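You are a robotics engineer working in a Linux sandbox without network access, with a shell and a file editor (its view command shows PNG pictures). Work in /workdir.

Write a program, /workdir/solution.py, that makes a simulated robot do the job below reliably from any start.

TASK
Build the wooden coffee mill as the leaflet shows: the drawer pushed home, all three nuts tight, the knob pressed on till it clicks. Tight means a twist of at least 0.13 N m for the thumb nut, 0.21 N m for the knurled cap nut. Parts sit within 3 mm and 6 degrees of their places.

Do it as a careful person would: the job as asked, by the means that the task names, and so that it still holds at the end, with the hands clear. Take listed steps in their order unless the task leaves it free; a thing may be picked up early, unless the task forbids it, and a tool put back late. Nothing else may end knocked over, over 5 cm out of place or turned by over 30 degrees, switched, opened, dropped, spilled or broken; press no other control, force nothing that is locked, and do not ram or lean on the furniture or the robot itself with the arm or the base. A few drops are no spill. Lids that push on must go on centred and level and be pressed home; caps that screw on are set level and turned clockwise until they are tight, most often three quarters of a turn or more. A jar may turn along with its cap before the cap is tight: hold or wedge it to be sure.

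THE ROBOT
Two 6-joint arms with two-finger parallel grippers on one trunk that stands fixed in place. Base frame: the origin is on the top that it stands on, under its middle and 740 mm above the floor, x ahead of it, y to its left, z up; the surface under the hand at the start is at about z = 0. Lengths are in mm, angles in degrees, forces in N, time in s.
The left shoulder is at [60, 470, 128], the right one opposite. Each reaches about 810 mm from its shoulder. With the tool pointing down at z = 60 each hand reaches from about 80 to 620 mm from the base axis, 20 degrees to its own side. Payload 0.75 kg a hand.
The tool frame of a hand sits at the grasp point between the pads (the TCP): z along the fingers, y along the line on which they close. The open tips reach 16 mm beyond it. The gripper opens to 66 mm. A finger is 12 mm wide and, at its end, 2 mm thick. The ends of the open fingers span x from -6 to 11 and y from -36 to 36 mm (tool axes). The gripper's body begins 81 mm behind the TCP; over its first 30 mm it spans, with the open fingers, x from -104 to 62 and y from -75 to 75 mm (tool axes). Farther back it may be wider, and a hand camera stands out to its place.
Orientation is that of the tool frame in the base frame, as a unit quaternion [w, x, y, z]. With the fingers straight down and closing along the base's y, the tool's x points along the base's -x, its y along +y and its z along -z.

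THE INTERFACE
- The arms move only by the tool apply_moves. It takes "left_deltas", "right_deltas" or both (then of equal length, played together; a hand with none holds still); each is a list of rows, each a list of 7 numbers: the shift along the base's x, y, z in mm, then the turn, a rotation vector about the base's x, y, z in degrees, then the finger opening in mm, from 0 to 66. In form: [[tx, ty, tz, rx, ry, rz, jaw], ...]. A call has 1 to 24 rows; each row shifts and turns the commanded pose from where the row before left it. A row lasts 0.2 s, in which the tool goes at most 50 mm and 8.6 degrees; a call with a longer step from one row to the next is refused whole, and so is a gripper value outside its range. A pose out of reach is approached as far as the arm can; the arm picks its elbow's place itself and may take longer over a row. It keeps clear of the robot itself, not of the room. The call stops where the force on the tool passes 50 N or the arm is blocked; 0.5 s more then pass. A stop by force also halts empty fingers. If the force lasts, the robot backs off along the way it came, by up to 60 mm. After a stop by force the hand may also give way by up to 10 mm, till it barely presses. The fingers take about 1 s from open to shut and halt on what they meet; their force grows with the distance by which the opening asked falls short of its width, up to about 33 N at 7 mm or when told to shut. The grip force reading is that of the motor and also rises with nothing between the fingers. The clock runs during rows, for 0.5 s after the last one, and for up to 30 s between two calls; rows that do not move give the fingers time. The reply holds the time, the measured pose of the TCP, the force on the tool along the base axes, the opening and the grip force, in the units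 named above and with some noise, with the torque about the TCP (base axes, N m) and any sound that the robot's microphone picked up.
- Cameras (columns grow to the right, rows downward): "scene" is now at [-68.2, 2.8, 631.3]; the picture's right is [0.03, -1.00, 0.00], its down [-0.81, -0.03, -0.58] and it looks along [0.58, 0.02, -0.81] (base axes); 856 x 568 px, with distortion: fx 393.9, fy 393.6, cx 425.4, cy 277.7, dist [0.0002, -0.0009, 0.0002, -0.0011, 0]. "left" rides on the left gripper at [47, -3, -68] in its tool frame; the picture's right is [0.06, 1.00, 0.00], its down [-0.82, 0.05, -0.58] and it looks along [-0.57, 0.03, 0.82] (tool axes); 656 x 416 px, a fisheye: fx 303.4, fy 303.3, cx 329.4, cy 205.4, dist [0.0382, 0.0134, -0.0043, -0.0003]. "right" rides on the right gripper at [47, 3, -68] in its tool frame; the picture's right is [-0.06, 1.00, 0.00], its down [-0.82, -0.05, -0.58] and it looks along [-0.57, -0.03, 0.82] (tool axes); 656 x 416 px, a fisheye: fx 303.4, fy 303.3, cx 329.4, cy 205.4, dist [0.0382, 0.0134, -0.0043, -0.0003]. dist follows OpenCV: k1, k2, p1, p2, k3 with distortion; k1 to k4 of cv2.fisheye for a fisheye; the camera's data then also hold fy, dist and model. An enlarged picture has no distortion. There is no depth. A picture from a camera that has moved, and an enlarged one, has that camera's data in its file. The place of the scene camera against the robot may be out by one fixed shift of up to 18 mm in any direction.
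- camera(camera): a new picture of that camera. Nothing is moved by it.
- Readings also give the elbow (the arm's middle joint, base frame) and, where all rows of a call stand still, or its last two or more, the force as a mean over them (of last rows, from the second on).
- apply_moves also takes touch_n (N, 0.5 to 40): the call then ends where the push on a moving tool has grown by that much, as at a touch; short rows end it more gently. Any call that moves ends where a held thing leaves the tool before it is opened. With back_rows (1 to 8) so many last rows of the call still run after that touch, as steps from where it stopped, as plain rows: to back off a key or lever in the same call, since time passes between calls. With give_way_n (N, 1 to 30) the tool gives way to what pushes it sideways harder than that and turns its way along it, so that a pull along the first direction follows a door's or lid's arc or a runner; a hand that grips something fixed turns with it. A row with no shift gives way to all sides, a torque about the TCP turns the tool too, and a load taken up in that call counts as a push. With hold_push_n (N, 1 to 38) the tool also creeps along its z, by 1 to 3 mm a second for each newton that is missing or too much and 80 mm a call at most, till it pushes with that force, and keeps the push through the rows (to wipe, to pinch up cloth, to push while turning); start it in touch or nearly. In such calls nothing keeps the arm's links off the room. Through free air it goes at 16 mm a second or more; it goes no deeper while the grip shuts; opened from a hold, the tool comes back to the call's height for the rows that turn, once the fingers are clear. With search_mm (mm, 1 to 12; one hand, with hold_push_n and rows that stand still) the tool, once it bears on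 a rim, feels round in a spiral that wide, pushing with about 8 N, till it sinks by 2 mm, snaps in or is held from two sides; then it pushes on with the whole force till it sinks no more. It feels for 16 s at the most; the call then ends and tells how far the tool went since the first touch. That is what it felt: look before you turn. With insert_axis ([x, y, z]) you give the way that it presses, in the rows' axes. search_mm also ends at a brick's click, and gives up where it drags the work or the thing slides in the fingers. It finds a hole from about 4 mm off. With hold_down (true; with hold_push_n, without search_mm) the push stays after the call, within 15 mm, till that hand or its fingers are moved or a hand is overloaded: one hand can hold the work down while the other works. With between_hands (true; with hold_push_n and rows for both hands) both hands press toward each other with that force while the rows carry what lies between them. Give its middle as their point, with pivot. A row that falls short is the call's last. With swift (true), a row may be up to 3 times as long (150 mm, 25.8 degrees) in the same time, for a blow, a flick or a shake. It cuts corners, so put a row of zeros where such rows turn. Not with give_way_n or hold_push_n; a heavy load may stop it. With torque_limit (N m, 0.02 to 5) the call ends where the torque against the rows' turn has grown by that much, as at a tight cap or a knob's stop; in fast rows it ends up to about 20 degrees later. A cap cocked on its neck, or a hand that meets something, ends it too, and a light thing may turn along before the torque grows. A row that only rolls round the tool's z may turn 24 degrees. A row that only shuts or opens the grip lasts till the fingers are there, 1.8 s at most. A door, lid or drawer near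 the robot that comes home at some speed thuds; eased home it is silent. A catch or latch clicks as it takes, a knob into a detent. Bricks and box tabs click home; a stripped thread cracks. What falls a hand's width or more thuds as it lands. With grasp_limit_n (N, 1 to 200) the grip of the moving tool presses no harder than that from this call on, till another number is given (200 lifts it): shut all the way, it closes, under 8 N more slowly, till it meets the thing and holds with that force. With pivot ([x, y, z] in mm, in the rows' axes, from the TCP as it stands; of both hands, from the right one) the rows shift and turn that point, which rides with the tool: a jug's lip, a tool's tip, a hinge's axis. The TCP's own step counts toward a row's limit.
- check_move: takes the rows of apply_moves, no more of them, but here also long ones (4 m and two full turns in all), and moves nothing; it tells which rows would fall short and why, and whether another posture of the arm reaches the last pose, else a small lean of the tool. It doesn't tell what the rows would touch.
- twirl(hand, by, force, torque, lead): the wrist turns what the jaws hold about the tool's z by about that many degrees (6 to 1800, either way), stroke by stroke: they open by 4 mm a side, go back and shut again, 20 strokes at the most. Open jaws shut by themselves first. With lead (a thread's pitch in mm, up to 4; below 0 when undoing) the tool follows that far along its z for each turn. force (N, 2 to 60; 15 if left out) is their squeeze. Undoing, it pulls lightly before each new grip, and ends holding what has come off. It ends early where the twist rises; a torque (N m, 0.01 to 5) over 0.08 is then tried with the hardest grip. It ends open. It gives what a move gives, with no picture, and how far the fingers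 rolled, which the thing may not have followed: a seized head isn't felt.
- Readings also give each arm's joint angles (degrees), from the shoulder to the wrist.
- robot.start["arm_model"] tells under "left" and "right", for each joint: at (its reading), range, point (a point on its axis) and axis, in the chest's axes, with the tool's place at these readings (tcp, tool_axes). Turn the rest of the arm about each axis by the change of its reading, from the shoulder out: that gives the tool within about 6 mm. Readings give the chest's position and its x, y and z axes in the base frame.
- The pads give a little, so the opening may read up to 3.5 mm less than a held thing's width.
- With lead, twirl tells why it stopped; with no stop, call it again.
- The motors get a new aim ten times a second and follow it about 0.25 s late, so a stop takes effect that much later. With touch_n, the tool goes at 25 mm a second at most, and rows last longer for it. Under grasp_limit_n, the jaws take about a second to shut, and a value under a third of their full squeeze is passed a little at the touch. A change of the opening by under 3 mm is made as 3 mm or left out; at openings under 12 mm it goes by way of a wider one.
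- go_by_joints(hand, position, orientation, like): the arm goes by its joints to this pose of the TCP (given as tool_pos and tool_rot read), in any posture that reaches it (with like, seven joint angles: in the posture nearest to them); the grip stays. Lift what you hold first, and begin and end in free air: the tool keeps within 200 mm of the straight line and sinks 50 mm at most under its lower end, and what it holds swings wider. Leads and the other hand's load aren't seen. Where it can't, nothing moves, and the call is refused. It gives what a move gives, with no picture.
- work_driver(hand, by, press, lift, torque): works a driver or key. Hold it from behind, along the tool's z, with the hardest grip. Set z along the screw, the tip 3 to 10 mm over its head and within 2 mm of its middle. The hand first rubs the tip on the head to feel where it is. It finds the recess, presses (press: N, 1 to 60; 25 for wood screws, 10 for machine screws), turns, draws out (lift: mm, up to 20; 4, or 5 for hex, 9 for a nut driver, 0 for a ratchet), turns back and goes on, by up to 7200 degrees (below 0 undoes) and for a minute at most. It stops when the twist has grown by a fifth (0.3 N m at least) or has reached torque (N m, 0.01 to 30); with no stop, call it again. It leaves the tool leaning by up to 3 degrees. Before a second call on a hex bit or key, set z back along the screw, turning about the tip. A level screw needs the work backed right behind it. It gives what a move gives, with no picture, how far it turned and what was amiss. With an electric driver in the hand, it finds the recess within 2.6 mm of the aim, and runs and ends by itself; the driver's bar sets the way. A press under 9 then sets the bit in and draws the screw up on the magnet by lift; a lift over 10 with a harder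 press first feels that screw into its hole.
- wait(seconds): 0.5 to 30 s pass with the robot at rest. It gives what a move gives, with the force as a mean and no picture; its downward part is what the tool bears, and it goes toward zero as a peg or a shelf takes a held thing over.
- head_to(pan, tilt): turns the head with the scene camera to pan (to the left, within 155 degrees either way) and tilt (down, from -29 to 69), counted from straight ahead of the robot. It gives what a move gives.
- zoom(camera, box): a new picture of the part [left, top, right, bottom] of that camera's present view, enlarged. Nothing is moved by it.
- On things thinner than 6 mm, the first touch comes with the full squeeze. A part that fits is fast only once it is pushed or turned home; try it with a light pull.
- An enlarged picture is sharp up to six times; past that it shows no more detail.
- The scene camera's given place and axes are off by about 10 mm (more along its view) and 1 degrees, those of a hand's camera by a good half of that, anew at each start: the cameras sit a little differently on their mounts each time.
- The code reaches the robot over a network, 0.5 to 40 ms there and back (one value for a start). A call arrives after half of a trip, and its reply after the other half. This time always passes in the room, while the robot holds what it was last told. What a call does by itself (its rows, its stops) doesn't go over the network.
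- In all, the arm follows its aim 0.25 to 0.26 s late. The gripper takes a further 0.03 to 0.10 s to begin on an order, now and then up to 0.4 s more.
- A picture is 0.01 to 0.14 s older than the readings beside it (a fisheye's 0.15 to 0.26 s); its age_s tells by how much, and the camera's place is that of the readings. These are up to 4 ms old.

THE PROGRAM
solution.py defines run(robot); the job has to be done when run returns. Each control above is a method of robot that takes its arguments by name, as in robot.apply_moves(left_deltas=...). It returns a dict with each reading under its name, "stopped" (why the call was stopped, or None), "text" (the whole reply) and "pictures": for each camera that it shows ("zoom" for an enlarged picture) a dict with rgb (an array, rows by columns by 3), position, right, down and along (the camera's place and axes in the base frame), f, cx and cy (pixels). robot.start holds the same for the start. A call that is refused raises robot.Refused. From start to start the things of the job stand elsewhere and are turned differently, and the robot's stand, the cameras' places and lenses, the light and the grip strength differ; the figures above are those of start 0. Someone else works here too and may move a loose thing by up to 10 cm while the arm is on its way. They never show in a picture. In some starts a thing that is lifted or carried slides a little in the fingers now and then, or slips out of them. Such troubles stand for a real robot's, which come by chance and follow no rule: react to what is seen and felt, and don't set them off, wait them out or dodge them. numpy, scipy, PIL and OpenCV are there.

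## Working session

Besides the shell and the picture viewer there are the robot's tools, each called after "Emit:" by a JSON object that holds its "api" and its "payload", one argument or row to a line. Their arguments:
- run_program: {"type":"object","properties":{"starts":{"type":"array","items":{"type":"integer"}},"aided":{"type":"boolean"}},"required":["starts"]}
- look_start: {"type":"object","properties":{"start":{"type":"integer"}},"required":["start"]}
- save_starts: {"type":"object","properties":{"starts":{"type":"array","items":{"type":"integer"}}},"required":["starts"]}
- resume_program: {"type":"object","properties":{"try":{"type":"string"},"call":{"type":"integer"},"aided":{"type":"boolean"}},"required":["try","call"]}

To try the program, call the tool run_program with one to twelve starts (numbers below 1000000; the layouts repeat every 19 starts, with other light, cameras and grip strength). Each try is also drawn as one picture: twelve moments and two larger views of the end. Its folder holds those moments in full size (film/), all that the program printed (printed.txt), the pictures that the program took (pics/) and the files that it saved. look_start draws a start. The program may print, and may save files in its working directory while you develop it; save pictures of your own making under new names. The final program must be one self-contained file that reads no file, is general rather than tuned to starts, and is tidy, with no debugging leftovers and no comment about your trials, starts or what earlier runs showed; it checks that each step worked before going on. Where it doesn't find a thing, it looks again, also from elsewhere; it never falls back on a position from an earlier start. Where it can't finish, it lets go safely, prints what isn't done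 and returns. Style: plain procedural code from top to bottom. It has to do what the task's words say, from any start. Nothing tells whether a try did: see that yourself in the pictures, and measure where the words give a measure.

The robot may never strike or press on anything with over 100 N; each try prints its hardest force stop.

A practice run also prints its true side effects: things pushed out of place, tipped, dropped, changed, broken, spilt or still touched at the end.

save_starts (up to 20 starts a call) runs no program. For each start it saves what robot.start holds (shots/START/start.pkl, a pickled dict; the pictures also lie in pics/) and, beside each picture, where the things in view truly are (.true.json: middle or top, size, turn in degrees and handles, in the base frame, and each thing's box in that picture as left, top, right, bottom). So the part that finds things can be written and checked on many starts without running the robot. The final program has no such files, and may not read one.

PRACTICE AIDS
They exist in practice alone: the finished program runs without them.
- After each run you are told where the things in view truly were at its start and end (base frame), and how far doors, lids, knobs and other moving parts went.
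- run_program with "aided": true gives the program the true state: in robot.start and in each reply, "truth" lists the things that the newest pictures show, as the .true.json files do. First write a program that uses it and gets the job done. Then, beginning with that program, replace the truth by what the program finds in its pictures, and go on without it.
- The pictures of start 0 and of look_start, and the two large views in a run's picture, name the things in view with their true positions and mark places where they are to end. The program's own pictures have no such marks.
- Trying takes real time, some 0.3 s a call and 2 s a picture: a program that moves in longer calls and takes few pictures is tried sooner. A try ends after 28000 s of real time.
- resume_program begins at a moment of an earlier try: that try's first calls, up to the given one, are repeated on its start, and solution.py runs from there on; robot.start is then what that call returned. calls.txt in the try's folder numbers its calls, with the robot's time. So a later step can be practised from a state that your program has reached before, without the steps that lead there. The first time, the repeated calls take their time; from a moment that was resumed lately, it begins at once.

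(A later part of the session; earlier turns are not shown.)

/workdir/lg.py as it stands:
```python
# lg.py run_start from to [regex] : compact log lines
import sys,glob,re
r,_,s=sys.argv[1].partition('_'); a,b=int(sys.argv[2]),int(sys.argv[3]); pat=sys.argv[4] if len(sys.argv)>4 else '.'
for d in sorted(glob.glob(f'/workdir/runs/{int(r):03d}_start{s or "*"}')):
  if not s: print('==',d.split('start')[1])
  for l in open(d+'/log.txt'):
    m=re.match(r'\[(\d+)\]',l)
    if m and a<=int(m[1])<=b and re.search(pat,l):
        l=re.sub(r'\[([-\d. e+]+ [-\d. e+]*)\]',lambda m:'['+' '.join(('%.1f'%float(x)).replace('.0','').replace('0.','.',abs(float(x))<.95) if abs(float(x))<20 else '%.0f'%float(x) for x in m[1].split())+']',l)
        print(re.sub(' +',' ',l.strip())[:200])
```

Emit:
{"api": "run_program", "payload": {
  "starts": [70,71,66,63,73,74,75,76,77,78,79,80],
  "aided": true
}}

```text
start 70: the program ran to its end; ended at 1187 s after 630 calls; force stops 0; side effects: none; picture: runs/041_start70/film.png
truly, at the start (base frame, mm): mill case middle [351.0, -136.0, 72.0], turned -98.0 degrees; burr shaft middle [157.0, -209.0, 49.0], turned -136.0 degrees; ring burr middle [479.0, -178.0, 3.0], turned 106.0 degrees; mill hopper middle [458.0, 65.0, 19.0], turned -11.0 degrees; bearing bridge middle [168.0, -1.0, -1.0], turned -20.0 degrees; nylon collar middle [364.0, -37.0, 0.0], turned 113.0 degrees; notched wheel middle [219.0, -76.0, -2.0], turned -93.0 degrees; mill crank middle [330.0, -311.0, 6.0], turned -166.0 degrees; mill drawer middle [253.0, -463.0, 14.0], turned 54.0 degrees; thumb nut middle [254.0, 112.0, 0.0], turned -112.0 degrees; thumb nut middle [267.0, 49.0, 0.0], turned 172.0 degrees; knurled cap nut middle [427.0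, -359.0, 3.0], turned 146.0 degrees; crank knob middle [488.0, -98.0, 8.0], turned 33.0 degrees; shaft block middle [436.0, -17.0, 2.0], turned -96.0 degrees; leaflet middle [651.0, -95.0, 126.0], turned -101.0 degrees
truly, at the end (base frame, mm): mill case middle [335.0, -138.0, 72.0], turned -31.0 degrees; burr shaft middle [335.0, -138.0, 130.0], turned -151.0 degrees; ring burr middle [335.0, -138.0, 91.0], turned -31.0 degrees; mill hopper middle [335.0, -138.0, 99.0], turned -63.0 degrees; bearing bridge middle [164.0, -9.0, 6.0], turned -31.0 degrees; nylon collar middle [364.0, -37.0, 0.0], turned 113.0 degrees; notched wheel middle [219.0, -76.0, -2.0], turned -93.0 degrees; mill crank middle [363.0, -286.0, 6.0], turned -132.0 degrees; mill drawer middle [322.0, -158.0, 26.0], turned -31.0 degrees; thumb nut middle [254.0, 112.0, 0.0], turned -112.0 degrees; thumb nut middle [267.0, 49.0, 0.0], turned 172.0 degrees; knurled cap nut middle [427.0, -359.0, 3.0], turned 146.0 degrees; crank knob middle [468.0, -285.0, 8.0], turned 16.0 degrees
[93] survey off: ['leaflet 10', 'drawer 6'] case [-4.72  0.81 -0.33] 652 s
[126] Trying again, as the crank slipped from the fingers.
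[373] Trying again, as the bridge slipped from the fingers.
[388] Trying again, as the bridge is not where it was.
[415] Trying again, as no grip brings the bridge into the mill.
[428] Trying again, as no grip brings the bridge into the mill.
[472] Trying again, as no grip brings the bridge into the mill.
[491] Trying again, as the bridge is not where it was.
[528] Trying again, as the bridge is not where it was.
[557] Trying again, as no grip brings the bridge into the mill.
[569] Trying again, as no grip brings the bridge into the mill.
[629] Stopped: no grip brings the bridge into the mill. Not done: bridge, thumb nut 1, thumb nut 2, collar, wheel, crank, cap nut, knob
[630] END bridge [-213.    22.5 -129. ] yaw 0.0 tilt 90 @630 collar [ -27.2  101.5 -146.3] yaw 0.0 tilt 0 @630 wheel [-131.4   -6.6 -159. ] yaw 0.0 tilt 0 @630 crank [  80.2 -146.9 -169. ] yaw -161.0 tilt 0 @630 thumb nut- [-104.6  125.3 -146. ] yaw 0.0 tilt 0 @630 cap nut [ 192.7 -142.1 -182.4] yaw 0.0 tilt 0 @623 knob [ 149.7 -126.8 -182.6] yaw 0.0 tilt 82 @623 drawer [-0.8  0.2 -0. ] yaw 0.0 tilt 0 @630
[630] real time 2372 {'camera': (99, 177), 'go_by_joints': (15, 25), 'apply_moves': (319, 1020), 'zoom': (182, 428), 'head_to': (15, 24)} began 22:54:21

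start 71: the program ran to its end; ended at 1609 s after 957 calls; force stops 0; side effects: none; picture: runs/041_start71/film.png
truly, at the start (base frame, mm): mill case middle [214.0, 66.0, 72.0], turned -75.0 degrees; burr shaft middle [98.0, -50.0, 49.0], turned 147.0 degrees; ring burr middle [118.0, 252.0, 3.0], turned -175.0 degrees; mill hopper middle [257.0, 430.0, 19.0], turned 29.0 degrees; bearing bridge middle [3.0, 295.0, -1.0], turned -108.0 degrees; nylon collar middle [194.0, -265.0, 0.0], turned -140.0 degrees; notched wheel middle [225.0, -68.0, -2.0], turned 125.0 degrees; mill crank middle [308.0, -78.0, 6.0], turned 123.0 degrees; mill drawer middle [70.0, -158.0, 14.0], turned -102.0 degrees; thumb nut middle [163.0, 184.0, 0.0], turned -161.0 degrees; thumb nut middle [210.0, 268.0, 0.0], turned 146.0 degrees; knurled cap nut middle [344.0, -230.0, 3.0], turned 150.0 degrees; crank knob middle [102.0, 168.0, 8.0], turned 176.0 degrees; shaft block middle [285.0, 201.0, 2.0], turned -79.0 degrees; leaflet middle [522.0, 135.0, 126.0], turned -73.0 degrees
truly, at the end (base frame, mm): mill case middle [222.0, 66.0, 72.0], turned -6.0 degrees; burr shaft middle [222.0, 66.0, 130.0], turned 105.0 degrees; ring burr middle [222.0, 66.0, 91.0], turned 174.0 degrees; mill hopper middle [222.0, 66.0, 99.0], turned 69.0 degrees; bearing bridge middle [223.0, 66.0, 135.0], turned -6.0 degrees; nylon collar middle [222.0, 66.0, 146.0], turned -95.0 degrees; notched wheel middle [222.0, 66.0, 157.0], turned 47.0 degrees; mill crank middle [246.0, 98.0, 175.0], turned 53.0 degrees; mill drawer middle [219.0, 42.0, 26.0], turned -6.0 degrees; thumb nut middle [272.0, 61.0, 146.0], turned 104.0 degrees; thumb nut middle [172.0, 72.0, 146.0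], turned 167.0 degrees; knurled cap nut middle [223.0, 67.0, 185.0], turned -142.0 degrees; crank knob middle [271.0, 131.0, 190.0], turned 39.0 degrees; shaft block middle [285.0, 201.0, 2.0], turned -79.0 degrees; leaflet middle [522.0, 135.0, 126.0], turned -73.0 degrees
[77] survey off: ['case 6', 'leaflet 15', 'drawer 7', 'hopper 8', 'crank 7', 'wheel 7', 'collar 7', 'thumb nut 1 7', 'thumb nut 2 7', 'knob 6', 'shaft 7', 'block 8', 'cap nut 6'] case [-5.38 -2.93 -0.53] 549 s
[956] The mill is built.
[957] END knob [ 1.9  0.5 -0.6] yaw 0.0 tilt 1 @957 drawer [-0.5 -0.2 -0. ] yaw 0.0 tilt 0 @957
[957] real time 3792 {'camera': (99, 178), 'zoom': (181, 361), 'apply_moves': (630, 2533), 'head_to': (4, 13), 'go_by_joints': (43, 111)} began 22:57:13

start 66: the program ran to its end; ended at 1674 s after 970 calls; force stops 0; side effects: none; picture: runs/041_start66/film.png
truly, at the start (base frame, mm): mill case middle [392.0, 51.0, 76.0], turned 171.0 degrees; burr shaft middle [208.0, 332.0, 53.0], turned -87.0 degrees; ring burr middle [314.0, 450.0, 7.0], turned -11.0 degrees; mill hopper middle [353.0, 314.0, 23.0], turned 166.0 degrees; bearing bridge middle [257.0, 227.0, 3.0], turned 170.0 degrees; nylon collar middle [146.0, 106.0, 4.0], turned 67.0 degrees; notched wheel middle [452.0, -217.0, 2.0], turned 36.0 degrees; mill crank middle [229.0, 81.0, 10.0], turned -35.0 degrees; mill drawer middle [71.0, -265.0, 18.0], turned 170.0 degrees; thumb nut middle [291.0, 518.0, 4.0], turned 13.0 degrees; thumb nut middle [73.0, 132.0, 4.0], turned 102.0 degrees; knurled cap nut middle [292.0, -216.0, 7.0], turned 141.0 degrees; crank knob middle [339.0, -67.0, 12.0], turned -97.0 degrees; shaft block middle [387.0, 188.0, 25.0], turned -89.0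 degrees; leaflet middle [607.0, 37.0, 130.0], turned -90.0 degrees
truly, at the end (base frame, mm): mill case middle [168.0, -16.0, 76.0], turned 82.0 degrees; burr shaft middle [168.0, -16.0, 134.0], turned -108.0 degrees; ring burr middle [168.0, -16.0, 95.0], turned -99.0 degrees; mill hopper middle [168.0, -16.0, 103.0], turned -98.0 degrees; bearing bridge middle [168.0, -16.0, 139.0], turned 83.0 degrees; nylon collar middle [168.0, -16.0, 150.0], turned 98.0 degrees; notched wheel middle [168.0, -16.0, 161.0], turned 95.0 degrees; mill crank middle [138.0, 9.0, 179.0], turned 141.0 degrees; mill drawer middle [192.0, -19.0, 30.0], turned 83.0 degrees; thumb nut middle [162.0, -66.0, 150.0], turned -164.0 degrees; thumb nut middle [175.0, 33.0, 150.0], turned -117.0 degrees; knurled cap nut middle [168.0, -16.0, 189.0], turned -45.0 degrees; crank knob middle [106.0, 34.0, 195.0], turned 154.0 degrees; shaft block middle [387.0, 188.0, 25.0], turned -89.0 degrees
[73] survey off: ['leaflet 8', 'hopper 6', 'thumb nut 1 7', 'ring 6', 'block 6'] case [-2.52  4.33  0.24] 499 s
[146] Trying again, as the drawer is not where it was.
[949] Trying again, as the knob is not home.
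[969] The mill is built.
[970] END drawer [ 0.4 -0.2  0. ] yaw 1.0 tilt 0 @970
[970] real time 3898 {'go_by_joints': (42, 122), 'apply_moves': (648, 2733), 'head_to': (5, 14), 'camera': (101, 171), 'zoom': (174, 312)} began 22:57:21

start 63: the program ran to its end; ended at 1633 s after 972 calls; force stops 0; side effects: none; picture: runs/041_start63/film.png
truly, at the start (base frame, mm): mill case middle [310.0, 79.0, 74.0], turned -99.0 degrees; burr shaft middle [451.0, 13.0, 52.0], turned -21.0 degrees; ring burr middle [465.0, 257.0, 6.0], turned 146.0 degrees; mill hopper middle [439.0, 436.0, 21.0], turned -38.0 degrees; bearing bridge middle [209.0, 417.0, 1.0], turned -120.0 degrees; nylon collar middle [142.0, 247.0, 3.0], turned 34.0 degrees; notched wheel middle [409.0, -205.0, 1.0], turned -142.0 degrees; mill crank middle [118.0, -15.0, 9.0], turned 60.0 degrees; mill drawer middle [178.0, -325.0, 16.0], turned -65.0 degrees; thumb nut middle [226.0, 178.0, 3.0], turned 0.0 degrees; thumb nut middle [273.0, 261.0, 3.0], turned 9.0 degrees; knurled cap nut middle [394.0, -39.0, 6.0], turned 120.0 degrees; crank knob middle [319.0, -74.0, 10.0], turned 148.0 degrees; shaft block middle [401.0, 189.0, 4.0], turned -104.0 degrees; leaflet middle [607.0, 56.0, 129.0], turned -103.0 degrees
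truly, at the end (base frame, mm): mill case middle [305.0, 103.0, 74.0], turned -41.0 degrees; burr shaft middle [305.0, 103.0, 132.0], turned -48.0 degrees; ring burr middle [305.0, 103.0, 94.0], turned 138.0 degrees; mill hopper middle [305.0, 103.0, 101.0], turned 11.0 degrees; bearing bridge middle [305.0, 103.0, 137.0], turned 138.0 degrees; nylon collar middle [305.0, 104.0, 148.0], turned 42.0 degrees; notched wheel middle [305.0, 103.0, 159.0], turned -13.0 degrees; mill crank middle [343.0, 117.0, 177.0], turned 20.0 degrees; mill drawer middle [290.0, 85.0, 28.0], turned -40.0 degrees; thumb nut middle [343.0, 71.0, 148.0], turned -72.0 degrees; thumb nut middle [267.0, 136.0, 148.0], turned 127.0 degrees; knurled cap nut middle [306.0, 103.0, 188.0], turned -48.0 degrees; crank knob middle [381.0, 131.0, 193.0], turned 37.0 degrees; shaft block middle [401.0, 189.0, 4.0], turned -104.0 degrees
[77] survey off: ['case 7', 'leaflet 14', 'drawer 9', 'hopper 7', 'crank 7', 'wheel 8', 'collar 7', 'thumb nut 2 6', 'knob 9', 'shaft 8', 'block 8', 'cap nut 7'] case [-6.89 -2.16 -0.6 ] 599 s
[140] Trying again, as the fingers do not get round the drawer.
[971] The mill is built.
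[972] END knob [-1.   1.7  0.4] yaw 0.0 tilt 1 @972 drawer [ 0.5  0.6 -0. ] yaw 1.0 tilt 0 @972
[972] real time 3898 {'head_to': (4, 15), 'camera': (100, 163), 'apply_moves': (640, 2640), 'zoom': (182, 347), 'go_by_joints': (46, 109)} began 22:55:09

start 73: the program ran to its end; ended at 1695 s after 989 calls; force stops 0; side effects: none; picture: runs/041_start73/film.png
truly, at the start (base frame, mm): mill case middle [355.0, 43.0, 69.0], turned 166.0 degrees; burr shaft middle [202.0, 132.0, 47.0], turned 45.0 degrees; ring burr middle [224.0, 380.0, 1.0], turned 76.0 degrees; mill hopper middle [339.0, 373.0, 16.0], turned 13.0 degrees; bearing bridge middle [123.0, 278.0, -4.0], turned 164.0 degrees; nylon collar middle [312.0, -103.0, -2.0], turned -41.0 degrees; notched wheel middle [317.0, -211.0, -4.0], turned 7.0 degrees; mill crank middle [394.0, -115.0, 4.0], turned 86.0 degrees; mill drawer middle [530.0, -255.0, 11.0], turned -4.0 degrees; thumb nut middle [250.0, 170.0, -2.0], turned 70.0 degrees; thumb nut middle [483.0, 349.0, -2.0], turned -139.0 degrees; knurled cap nut middle [247.0, -59.0, 1.0], turned -133.0 degrees; crank knob middle [249.0, -164.0, 5.0], turned -136.0 degrees; shaft block middle [395.0, 181.0, -1.0], turned -85.0 degrees; leaflet middle [608.0, 91.0, 124.0], turned -73.0 degrees
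truly, at the end (base frame, mm): mill case middle [152.0, -20.0, 69.0], turned 93.0 degrees; burr shaft middle [152.0, -20.0, 127.0], turned 25.0 degrees; ring burr middle [152.0, -20.0, 89.0], turned 93.0 degrees; mill hopper middle [152.0, -20.0, 96.0], turned 92.0 degrees; bearing bridge middle [152.0, -20.0, 132.0], turned 93.0 degrees; nylon collar middle [152.0, -20.0, 144.0], turned -23.0 degrees; notched wheel middle [152.0, -20.0, 155.0], turned 100.0 degrees; mill crank middle [117.0, -2.0, 173.0], turned 153.0 degrees; mill drawer middle [176.0, -18.0, 23.0], turned 93.0 degrees; thumb nut middle [149.0, 30.0, 144.0], turned 90.0 degrees; thumb nut middle [155.0, -69.0, 144.0], turned -67.0 degrees; knurled cap nut middle [152.0, -20.0, 183.0], turned 25.0 degrees; crank knob middle [80.0, 16.0, 188.0], turned 84.0 degrees; shaft block middle [395.0, 181.0, -1.0], turned -85.0 degrees
[73] survey off: ['drawer 12', 'crank 6', 'wheel 8', 'knob 8'] case [3.79 2.05 0.52] 471 s
[372] Trying again, as the thumb nut 1 is not where it was.
[988] The mill is built.
[989] END drawer [ 0.7 -0.1  0. ] yaw 0.0 tilt 0 @989
[989] real time 3940 {'apply_moves': (663, 2751), 'camera': (102, 188), 'head_to': (5, 13), 'zoom': (175, 342), 'go_by_joints': (44, 112)} began 22:54:24

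start 74: the program ran to its end; ended at 1565 s after 932 calls; force stops 0; side effects: none; picture: runs/041_start74/film.png
truly, at the start (base frame, mm): mill case middle [345.0, -25.0, 76.0], turned 62.0 degrees; burr shaft middle [172.0, 90.0, 54.0], turned 42.0 degrees; ring burr middle [279.0, 339.0, 8.0], turned 73.0 degrees; mill hopper middle [401.0, 260.0, 23.0], turned -106.0 degrees; bearing bridge middle [216.0, 202.0, 3.0], turned -14.0 degrees; nylon collar middle [469.0, -267.0, 5.0], turned -15.0 degrees; notched wheel middle [209.0, -154.0, 3.0], turned 166.0 degrees; mill crank middle [166.0, -30.0, 11.0], turned 94.0 degrees; mill drawer middle [232.0, -324.0, 18.0], turned 54.0 degrees; thumb nut middle [343.0, 168.0, 5.0], turned 81.0 degrees; thumb nut middle [564.0, 324.0, 5.0], turned 154.0 degrees; knurled cap nut middle [447.0, -166.0, 8.0], turned -48.0 degrees; crank knob middle [390.0, -170.0, 12.0], turned 95.0 degrees; shaft block middle [426.0, 153.0, 6.0], turned 90.0 degrees; leaflet middle [632.0, -92.0, 131.0], turned -85.0 degrees
truly, at the end (base frame, mm): mill case middle [162.0, -46.0, 76.0], turned 92.0 degrees; burr shaft middle [161.0, -45.0, 135.0], turned 23.0 degrees; ring burr middle [162.0, -46.0, 96.0], turned 91.0 degrees; mill hopper middle [162.0, -46.0, 103.0], turned -1.0 degrees; bearing bridge middle [162.0, -45.0, 139.0], turned -88.0 degrees; nylon collar middle [162.0, -46.0, 151.0], turned 44.0 degrees; notched wheel middle [162.0, -46.0, 162.0], turned 0.0 degrees; mill crank middle [126.0, -26.0, 179.0], turned 152.0 degrees; mill drawer middle [186.0, -44.0, 30.0], turned 92.0 degrees; thumb nut middle [160.0, 4.0, 151.0], turned 160.0 degrees; thumb nut middle [163.0, -96.0,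 151.0], turned -128.0 degrees; knurled cap nut middle [161.0, -45.0, 190.0], turned 79.0 degrees; crank knob middle [90.0, -7.0, 195.0], turned 32.0 degrees; shaft block middle [426.0, 153.0, 6.0], turned 90.0 degrees
[69] survey off: ['leaflet 7'] case [ 0.5   0.65 -0.17] 474 s
[258] Trying again, as the hopper is not where it was.
[931] The mill is built.
[932] END shaft [1. 1. 1.] yaw 0.0 tilt 1 @932 knob [1.5 1.3 0.4] yaw 0.0 tilt 1 @932 drawer [ 1.2 -0.1 -0. ] yaw 0.0 tilt 0 @932
[932] real time 3662 {'apply_moves': (618, 2539), 'go_by_joints': (42, 109), 'zoom': (169, 314), 'camera': (98, 171), 'head_to': (5, 11)} began 22:57:06

start 75: the program ran to its end; ended at 1731 s after 984 calls; force stops 0; side effects: none; picture: runs/041_start75/film.png
truly, at the start (base frame, mm): mill case middle [300.0, 10.0, 77.0], turned -99.0 degrees; burr shaft middle [138.0, 285.0, 55.0], turned -136.0 degrees; ring burr middle [169.0, 377.0, 9.0], turned -34.0 degrees; mill hopper middle [281.0, 393.0, 24.0], turned 45.0 degrees; bearing bridge middle [127.0, 70.0, 4.0], turned -105.0 degrees; nylon collar middle [174.0, -123.0, 6.0], turned 81.0 degrees; notched wheel middle [472.0, 60.0, 4.0], turned -127.0 degrees; mill crank middle [456.0, -141.0, 12.0], turned 131.0 degrees; mill drawer middle [212.0, -268.0, 19.0], turned 60.0 degrees; thumb nut middle [470.0, 153.0, 6.0], turned -166.0 degrees; thumb nut middle [354.0, 503.0, 6.0], turned 130.0 degrees; knurled cap nut middle [314.0, -209.0, 9.0], turned -176.0 degrees; crank knob middle [363.0, -302.0, 13.0], turned 160.0 degrees; shaft block middle [410.0, 241.0, 26.0], turned -82.0 degrees; leaflet middle [622.0, 235.0, 132.0], turned -92.0 degrees
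truly, at the end (base frame, mm): mill case middle [276.0, 117.0, 77.0], turned -26.0 degrees; burr shaft middle [276.0, 117.0, 136.0], turned -156.0 degrees; ring burr middle [276.0, 117.0, 97.0], turned -27.0 degrees; mill hopper middle [277.0, 117.0, 104.0], turned 108.0 degrees; bearing bridge middle [276.0, 117.0, 140.0], turned -26.0 degrees; nylon collar middle [276.0, 117.0, 152.0], turned 119.0 degrees; notched wheel middle [276.0, 117.0, 163.0], turned -122.0 degrees; mill crank middle [309.0, 139.0, 181.0], turned 33.0 degrees; mill drawer middle [266.0, 95.0, 31.0], turned -26.0 degrees; thumb nut middle [232.0, 139.0, 152.0], turned -68.0 degrees; thumb nut middle [321.0, 95.0, 152.0], turned -148.0 degrees; knurled cap nut middle [276.0, 117.0, 191.0], turned 39.0 degrees; crank knob middle [343.0, 161.0, 196.0], turned -9.0 degrees; shaft block middle [410.0, 241.0, 26.0], turned -82.0 degrees; leaflet middle [622.0, 235.0, 132.0], turned -92.0 degrees
[171] survey off: ['case 8', 'drawer 9', 'hopper 9', 'bridge 8', 'crank 8', 'wheel 9', 'collar 7', 'thumb nut 1 7', 'thumb nut 2 8', 'knob 7', 'ring 9', 'shaft 9', 'block 7', 'cap nut 8'] case [ 7.43 -2.4  -0.35] 1193 s
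[364] Trying again, as the bridge is not where it was.
[983] The mill is built.
[984] END drawer [ 0.7 -0.2  0. ] yaw 0.0 tilt 0 @984
[984] real time 4231 {'apply_moves': (598, 2614), 'camera': (114, 206), 'zoom': (215, 508), 'head_to': (17, 77), 'go_by_joints': (40, 104)} began 22:54:24

start 76: the program ran to its end; ended at 1593 s after 948 calls; force stops 0; side effects: none; picture: runs/041_start76/film.png
truly, at the start (base frame, mm): mill case middle [362.0, -84.0, 78.0], turned 114.0 degrees; burr shaft middle [281.0, 112.0, 56.0], turned 138.0 degrees; ring burr middle [194.0, 269.0, 9.0], turned 91.0 degrees; mill hopper middle [511.0, 220.0, 25.0], turned -118.0 degrees; bearing bridge middle [380.0, 194.0, 5.0], turned 107.0 degrees; nylon collar middle [343.0, -358.0, 6.0], turned -111.0 degrees; notched wheel middle [197.0, 53.0, 4.0], turned 173.0 degrees; mill crank middle [176.0, -228.0, 12.0], turned 77.0 degrees; mill drawer middle [504.0, -402.0, 20.0], turned -108.0 degrees; thumb nut middle [388.0, 295.0, 6.0], turned 55.0 degrees; thumb nut middle [515.0, -85.0, 6.0], turned -132.0 degrees; knurled cap nut middle [487.0, -142.0, 9.0], turned 137.0 degrees; crank knob middle [273.0, 50.0, 14.0], turned 156.0 degrees; shaft block middle [452.0, 60.0, 8.0], turned -92.0 degrees; leaflet middle [660.0, -91.0, 132.0], turned -93.0 degrees
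truly, at the end (base frame, mm): mill case middle [155.0, -55.0, 78.0], turned 85.0 degrees; burr shaft middle [154.0, -55.0, 136.0], turned 143.0 degrees; ring burr middle [155.0, -55.0, 97.0], turned 84.0 degrees; mill hopper middle [155.0, -55.0, 105.0], turned 80.0 degrees; bearing bridge middle [155.0, -55.0, 141.0], turned 85.0 degrees; nylon collar middle [155.0, -55.0, 152.0], turned -67.0 degrees; notched wheel middle [155.0, -55.0, 163.0], turned 164.0 degrees; mill crank middle [122.0, -33.0, 181.0], turned 146.0 degrees; mill drawer middle [180.0, -57.0, 32.0], turned 86.0 degrees; thumb nut middle [150.0, -105.0, 152.0], turned -45.0 degrees; thumb nut middle [159.0, -5.0, 152.0], turned 101.0 degrees; knurled cap nut middle [154.0, -55.0, 191.0], turned -50.0 degrees; crank knob middle [88.0, -11.0, 197.0], turned 4.0 degrees
[82] survey off: ['leaflet 11', 'drawer 9', 'hopper 8', 'bridge 7', 'thumb nut 1 8', 'thumb nut 2 7', 'cap nut 6'] case [-0.14 -4.85 -0.86] 654 s
[947] The mill is built.
[948] END knob [-2.   1.3  0.4] yaw 0.0 tilt 0 @948 drawer [ 0.2 -1.1 -0. ] yaw 1.0 tilt 0 @948
[948] real time 4019 {'camera': (101, 187), 'apply_moves': (622, 2742), 'zoom': (178, 369), 'go_by_joints': (43, 114), 'head_to': (4, 13)} began 22:55:28

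start 77: the program ran to its end; ended at 1617 s after 958 calls; force stops 0; side effects: none; picture: runs/041_start77/film.png
truly, at the start (base frame, mm): mill case middle [301.0, -37.0, 73.0], turned -100.0 degrees; burr shaft middle [83.0, 108.0, 50.0], turned -167.0 degrees; ring burr middle [338.0, 248.0, 4.0], turned 170.0 degrees; mill hopper middle [478.0, 229.0, 20.0], turned -78.0 degrees; bearing bridge middle [165.0, -2.0, 0.0], turned 139.0 degrees; nylon collar middle [317.0, 94.0, 1.0], turned -74.0 degrees; notched wheel middle [156.0, -95.0, -1.0], turned 166.0 degrees; mill crank middle [259.0, -141.0, 7.0], turned -177.0 degrees; mill drawer middle [349.0, -273.0, 15.0], turned 1.0 degrees; thumb nut middle [574.0, 317.0, 1.0], turned -109.0 degrees; thumb nut middle [140.0, 198.0, 1.0], turned -82.0 degrees; knurled cap nut middle [134.0, -271.0, 4.0], turned 64.0 degrees; crank knob middle [212.0, -409.0, 9.0], turned 32.0 degrees; shaft block middle [423.0, 77.0, 3.0], turned -100.0 degrees; leaflet middle [544.0, -204.0, 127.0], turned -95.0 degrees
truly, at the end (base frame, mm): mill case middle [201.0, -25.0, 73.0], turned -57.0 degrees; burr shaft middle [201.0, -25.0, 131.0], turned 174.0 degrees; ring burr middle [201.0, -25.0, 92.0], turned 123.0 degrees; mill hopper middle [201.0, -25.0, 100.0], turned 30.0 degrees; bearing bridge middle [201.0, -25.0, 135.0], turned 123.0 degrees; nylon collar middle [201.0, -25.0, 147.0], turned -81.0 degrees; notched wheel middle [201.0, -26.0, 158.0], turned 143.0 degrees; mill crank middle [241.0, -23.0, 176.0], turned 2.0 degrees; mill drawer middle [181.0, -39.0, 27.0], turned -57.0 degrees; thumb nut middle [174.0, 17.0, 147.0], turned -92.0 degrees; thumb nut middle [228.0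, -67.0, 147.0], turned 29.0 degrees; knurled cap nut middle [202.0, -25.0, 186.0], turned 59.0 degrees; crank knob middle [282.0, -22.0, 191.0], turned 4.0 degrees; leaflet middle [544.0, -204.0, 127.0], turned -95.0 degrees
[71] survey off: ['leaflet 8'] case [-0.22 -0.16 -0.21] 521 s
[957] The mill is built.
[958] END knob [ 1.6  0.3 -0.6] yaw 0.0 tilt 1 @958 drawer [ 0.8 -0.4  0. ] yaw 0.0 tilt 0 @958
[958] real time 3907 {'go_by_joints': (46, 122), 'head_to': (4, 14), 'zoom': (175, 342), 'apply_moves': (639, 2728), 'camera': (94, 165)} began 22:55:23

start 78: the program ran to its end; ended at 1566 s after 926 calls; force stops 0; side effects: none; picture: runs/041_start78/film.png
truly, at the start (base frame, mm): mill case middle [353.0, 4.0, 73.0], turned -104.0 degrees; burr shaft middle [165.0, 131.0, 50.0], turned -166.0 degrees; ring burr middle [410.0, 223.0, 4.0], turned 71.0 degrees; mill hopper middle [357.0, 414.0, 20.0], turned 90.0 degrees; bearing bridge middle [154.0, -39.0, 0.0], turned 97.0 degrees; nylon collar middle [210.0, 58.0, 1.0], turned -100.0 degrees; notched wheel middle [513.0, 77.0, -1.0], turned -146.0 degrees; mill crank middle [339.0, -300.0, 7.0], turned 158.0 degrees; mill drawer middle [103.0, -203.0, 15.0], turned -112.0 degrees; thumb nut middle [534.0, 230.0, 1.0], turned 40.0 degrees; thumb nut middle [348.0, 243.0, 1.0], turned -163.0 degrees; knurled cap nut middle [534.0, -91.0, 4.0], turned -149.0 degrees; crank knob middle [231.0, -362.0, 9.0], turned -105.0 degrees; shaft block middle [431.0, 149.0, 3.0], turned -88.0 degrees; leaflet middle [671.0, 9.0, 127.0], turned -89.0 degrees
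truly, at the end (base frame, mm): mill case middle [300.0, 85.0, 73.0], turned -15.0 degrees; burr shaft middle [301.0, 85.0, 131.0], turned -142.0 degrees; ring burr middle [300.0, 85.0, 92.0], turned 164.0 degrees; mill hopper middle [300.0, 84.0, 100.0], turned 163.0 degrees; bearing bridge middle [301.0, 84.0, 136.0], turned 165.0 degrees; nylon collar middle [301.0, 85.0, 147.0], turned 1.0 degrees; notched wheel middle [301.0, 85.0, 158.0], turned 177.0 degrees; mill crank middle [328.0, 114.0, 176.0], turned 46.0 degrees; mill drawer middle [294.0, 61.0, 27.0], turned -16.0 degrees; thumb nut middle [252.0, 98.0, 147.0], turned 156.0 degrees; thumb nut middle [349.0, 72.0, 147.0], turned -70.0 degrees; knurled cap nut middle [301.0, 85.0, 186.0], turned 42.0 degrees; crank knob middle [356.0, 143.0, 191.0], turned 12.0 degrees; shaft block middle [431.0, 149.0, 3.0], turned -88.0 degrees
[76] survey off: ['leaflet 7'] case [-1.12  0.14  0.48] 492 s
[648] Trying again, as the crank slipped from the fingers.
[925] The mill is built.
[926] END drawer [ 0.4 -0.7  0. ] yaw -1.0 tilt 0 @926
[926] real time 3704 {'zoom': (173, 339), 'apply_moves': (611, 2571), 'go_by_joints': (42, 106), 'camera': (95, 166), 'head_to': (5, 13)} began 22:54:19

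start 79: the program ran to its end; ended at 1740 s after 1006 calls; force stops 0; side effects: none; picture: runs/041_start79/film.png
truly, at the start (base frame, mm): mill case middle [258.0, 25.0, 74.0], turned -90.0 degrees; burr shaft middle [417.0, 13.0, 52.0], turned 77.0 degrees; ring burr middle [237.0, 299.0, 5.0], turned -114.0 degrees; mill hopper middle [137.0, 293.0, 21.0], turned 180.0 degrees; bearing bridge middle [79.0, 187.0, 1.0], turned 23.0 degrees; nylon collar middle [334.0, -123.0, 2.0], turned -49.0 degrees; notched wheel middle [107.0, 61.0, 0.0], turned 146.0 degrees; mill crank middle [257.0, -133.0, 8.0], turned 82.0 degrees; mill drawer middle [71.0, -280.0, 16.0], turned -117.0 degrees; thumb nut middle [335.0, 352.0, 2.0], turned -8.0 degrees; thumb nut middle [448.0, 93.0, 2.0], turned 152.0 degrees; knurled cap nut middle [81.0, -39.0, 5.0], turned -59.0 degrees; crank knob middle [121.0, -104.0, 10.0], turned 164.0 degrees; shaft block middle [346.0, 171.0, 4.0], turned -80.0 degrees
truly, at the end (base frame, mm): mill case middle [215.0, 48.0, 74.0], turned 6.0 degrees; burr shaft middle [215.0, 48.0, 132.0], turned 55.0 degrees; ring burr middle [215.0, 48.0, 93.0], turned -174.0 degrees; mill hopper middle [215.0, 48.0, 101.0], turned -130.0 degrees; bearing bridge middle [215.0, 48.0, 137.0], turned -175.0 degrees; notched wheel middle [215.0, 49.0, 159.0], turned 18.0 degrees; mill crank middle [232.0, 84.0, 177.0], turned 64.0 degrees; mill drawer middle [217.0, 24.0, 28.0], turned 6.0 degrees; thumb nut middle [165.0, 43.0, 148.0], turned 71.0 degrees; thumb nut middle [264.0, 53.0, 148.0], turned -100.0 degrees; knurled cap nut middle [215.0, 48.0, 187.0], turned 24.0 degrees; crank knob middle [250.0, 120.0, 193.0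], turned 44.0 degrees; shaft block middle [346.0, 171.0, 4.0], turned -80.0 degrees
[74] survey off: ['leaflet 11'] case [-1.94 -0.72  0.32] 475 s
[185] Trying again, as the drawer slipped from the fingers.
[196] Trying again, as the drawer is not where it was.
[277] Trying again, as the shaft does not sit in the fingers as it should.
[1005] The mill is built.
[1006] END knob [ 2.3 -1.4  0.4] yaw 0.0 tilt 0 @1006 drawer [-0.5 -0.1 -0. ] yaw 0.0 tilt 0 @1006
[1006] real time 4426 {'zoom': (188, 349), 'camera': (108, 181), 'apply_moves': (660, 3151), 'go_by_joints': (44, 127), 'head_to': (6, 14)} began 22:57:21

start 80: the program ran to its end; ended at 1542 s after 902 calls; force stops 0; side effects: none; picture: runs/041_start80/film.png
truly, at the start (base frame, mm): mill case middle [283.0, 98.0, 70.0], turned -109.0 degrees; burr shaft middle [378.0, -143.0, 48.0], turned 95.0 degrees; ring burr middle [350.0, 287.0, 2.0], turned -151.0 degrees; mill hopper middle [502.0, 252.0, 17.0], turned 163.0 degrees; bearing bridge middle [88.0, 93.0, -3.0], turned -30.0 degrees; nylon collar middle [143.0, -343.0, -1.0], turned -37.0 degrees; notched wheel middle [94.0, -219.0, -3.0], turned -13.0 degrees; mill crank middle [316.0, -104.0, 5.0], turned 66.0 degrees; mill drawer middle [459.0, -283.0, 12.0], turned 57.0 degrees; thumb nut middle [512.0, 99.0, -1.0], turned -123.0 degrees; thumb nut middle [267.0, 303.0, -1.0], turned 131.0 degrees; knurled cap nut middle [330.0, -296.0, 2.0], turned -113.0 degrees; crank knob middle [156.0, -136.0, 6.0], turned 92.0 degrees; shaft block middle [443.0, 166.0, 0.0], turned -97.0 degrees; leaflet middle [657.0, 39.0, 125.0], turned -97.0 degrees
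truly, at the end (base frame, mm): mill case middle [200.0, -28.0, 70.0], turned -60.0 degrees; burr shaft middle [200.0, -29.0, 128.0], turned 112.0 degrees; ring burr middle [200.0, -28.0, 90.0], turned 121.0 degrees; mill hopper middle [199.0, -29.0, 97.0], turned -90.0 degrees; bearing bridge middle [199.0, -29.0, 133.0], turned -60.0 degrees; nylon collar middle [199.0, -29.0, 144.0], turned 24.0 degrees; notched wheel middle [199.0, -29.0, 155.0], turned -55.0 degrees; mill crank middle [239.0, -29.0, 173.0], turned 0.0 degrees; mill drawer middle [180.0, -41.0, 24.0], turned -60.0 degrees; thumb nut middle [225.0, -72.0, 144.0], turned -32.0 degrees; thumb nut middle [175.0, 15.0, 144.0], turned -145.0 degrees; knurled cap nut middle [200.0, -29.0, 184.0], turned 100.0 degrees; crank knob middle [280.0, -29.0, 189.0], turned 104.0 degrees; shaft block middle [443.0, 166.0, 0.0], turned -97.0 degrees
[69] survey off: [] case [ 2.29 -1.29  0.19] 502 s
[681] Trying again, as the cap nut is not where it was.
[901] The mill is built.
[902] END drawer [1.3 0.2 0. ] yaw 0.0 tilt 0 @902
[902] real time 3805 {'head_to': (5, 16), 'apply_moves': (589, 2640), 'go_by_joints': (38, 101), 'zoom': (175, 352), 'camera': (95, 168)} began 22:55:23
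```

```bash
cd /workdir && cp -r src src_v15 && python3 lg.py 41_70 365 440 'fit bridge|FIT_AT|PRINT|SHOVE|STOPPED|CHECK|=====' | cut -c1-150 | head -50; python3 lg.py 41_66 930 970 'SEAT|PRINT|crank|pressed' | cut -c1-150; python3 lg.py 41_79 255 280 'fit shaft|rel|PRINT' | cut -c1-150
```

```text
[366] fit bridge share 0.40 moved [0 -.1 -.1 0 -0 -0] 0.4s
[371] STOPPED apply_moves stopped in row 5 (right hand): the held thing left the tool; the commanded pose is now the measured one
[373] PRINT Trying again, as the bridge slipped from the fingers.
[373] CHECKPOINT failed resume at 373 647.1
[374] fit bridge share 0.03 moved [-.3 .2 -.1 -.2 .2 .6] 0.2s
[375] fit bridge share 0.09 moved [-1.5 -4.6 -12.2 -1.5 5.9 -.2] 1.2s
[382] fit bridge share 0.08 moved [24 10.4 -0 0 -0 40] 1.4s
[382] FIT_AT scene bridge [570 540] 0.08 [594 550 -0] 0
[383] fit bridge share 0.12 moved [-1.1 .9 .6 0 .2 149] 1.4s
[383] FIT_AT scene bridge [165 -10] 0.12 [164 -9.1 .6] 0
[386] fit bridge share 0.18 moved [.5 6.7 -2.1 .1 0 149] 1.7s
[386] FIT_AT right bridge [164 -9.1] 0.18 [164 -2.4 -2.1] 0
[386] ===== bridge 3.0742724800539705 right pitch 0.0
[388] fit bridge share 0.11 moved [-9.7 -4.9 -.9 -0 -0 -.3] 0.4s
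[388] PRINT Trying again, as the bridge is not where it was.
[388] CHECKPOINT failed resume at 387 674.0
[393] fit bridge share 0.10 moved [-1 -4.1 -1.6 0 -0 0] 0.5s
[397] fit bridge share 0.15 moved [.6 2.1 -.9 0 .3 -5.4] 2.1s
[397] FIT_AT scene bridge [578 540] 0.15 [578 542 -.9] 0
[398] fit bridge share 0.09 moved [-9.9 6.2 .6 .1 .1 149] 1.2s
[398] FIT_AT scene bridge [165 -10] 0.09 [155 -3.9 .6] 0
[401] fit bridge share 0.06 moved [6.4 47 .1 0 0 23] 1.5s
[401] FIT_AT left bridge [578 542] 0.06 [585 589 .1] 0
[405] fit bridge share 0.15 moved [10 1.6 -3.9 -0 0 149] 1.1s
[405] FIT_AT right bridge [155 -3.8] 0.15 [165 -2.2 -3.9] 0
[408] fit bridge share 0.09 moved [3.1 -5 .1 .1 -0 149] 1.3s
[408] FIT_AT right bridge [155 -3.8] 0.09 [158 -8.8 .1] 0
[411] fit bridge share 0.11 moved [26 -8.8 -2.3 .1 0 175] 1.2s
[411] FIT_AT right bridge [420 538] 0.11 [446 529 -2.3] 0
[412] fit bridge share 0.12 moved [2.3 -1.2 -1.2 0 -.1 149] 1.0s
[412] FIT_AT right bridge [160 -5] 0.12 [162 -6.2 -1.2] 0
[415] fit bridge share 0.17 moved [-1 6.7 -3 -0 0 149] 1.4s
[415] FIT_AT right bridge [162 -6.2] 0.17 [161 .6 -3] 0
[415] SHOVE bridge inf ['right'] [array([45., 0., 0.])]
[415] PRINT Trying again, as no grip brings the bridge into the mill.
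[415] CHECKPOINT failed resume at 413 721.8
[420] fit bridge share 0.12 moved [-2.8 -9.7 -1.6 .1 .1 -.3] 0.6s
[424] fit bridge share 0.08 moved [24 10.3 -.1 -0 0 40] 1.3s
[424] FIT_AT scene bridge [570 540] 0.08 [594 550 -.1] 0
[425] fit bridge share 0.09 moved [-10.1 6.3 .2 .1 .1 149] 1.2s
[425] FIT_AT scene bridge [165 -10] 0.09 [155 -3.7 .2] 0
[428] fit bridge share 0.16 moved [9.9 1.5 -3.2 0 0 149] 1.0s
[428] FIT_AT right bridge [155 -3.6] 0.16 [165 -2.1 -3.2] 0
[428] SHOVE bridge inf ['right'] [array([45., 0., 0.])]
[428] PRINT Trying again, as no grip brings the bridge into the mill.
[428] CHECKPOINT failed resume at 426 760.4
[432] fit bridge share 0.10 moved [-1.9 -4.5 -.7 0 0 .1] 0.3s
[436] fit bridge share 0.08 moved [24 10.3 0 0 -0 40] 1.3s
[436] FIT_AT scene bridge [570 540] 0.08 [594 550 0] 0
[437] fit bridge share 0.10 moved [-9.8 6 1 -0 .2 149] 1.2s
[931] crank 0.263834621902138 -145.38197659113933 131.55403032848764
[944] crank 0.45491354586634203 141.18013243309932 58.28437215637827
[949] SEAT knob 0.36 [1.6 -.4 4.4 .2 .3 1.7]
[949] PRINT Trying again, as the knob is not home.
[954] crank 0.4694193035250905 141.15123170664768 58.1744670856223
[958] SEAT knob 0.34 [1.9 -0 4.9 -.1 .3 2.2]
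[961] crank 0.412525834211481 141.71854537818294 58.84965036886056
[965] SEAT knob 0.3 [.1 -1 3.4 1.1 .3 -.1]
[969] SEAT drawer 0.39 [.2 .2 -.2 .1 -.3 .1]
[969] PRINT The mill is built.
[970] PRINT END drawer [.4 -.2 0] yaw 1.0 tilt 0 @970
[970] PRINT real time 3898 {'go_by_joints': (42, 122), 'apply_moves': (648, 2733), 'head_to': (5, 14), 'camera': (101, 171), 'zoom': (174, 312)} began
[264] fit shaft share 0.29 moved [-.2 .1 .4 -.1 -.1 0] 1.1s
[266] fit shaft share 0.28 moved [.3 -.2 .3 -.1 -.1 .3] 0.5s
[273] fit shaft share 0.03 moved [-.2 -.1 -1.7 -.4 .4 0] 1.2s
[274] fit shaft share 0.17 moved [3.9 -1.4 2.2 -.1 -3.4 -1] 1.3s
[276] fit shaft share 0.08 moved [-.6 1.1 .1 .6 .7 .1] 0.4s
[277] fit shaft share 0.19 moved [1.1 -1.8 -8.6 1.7 .4 .1] 1.5s
[277] PRINT Trying again, as the shaft does not sit in the fingers as it should.
[278] fit shaft share 0.10 moved [-.8 1.9 -6.4 -.7 -.2 .2] 0.3s
[279] fit shaft share 0.22 moved [.3 .2 -6.2 1.9 .5 .1] 1.6s
```

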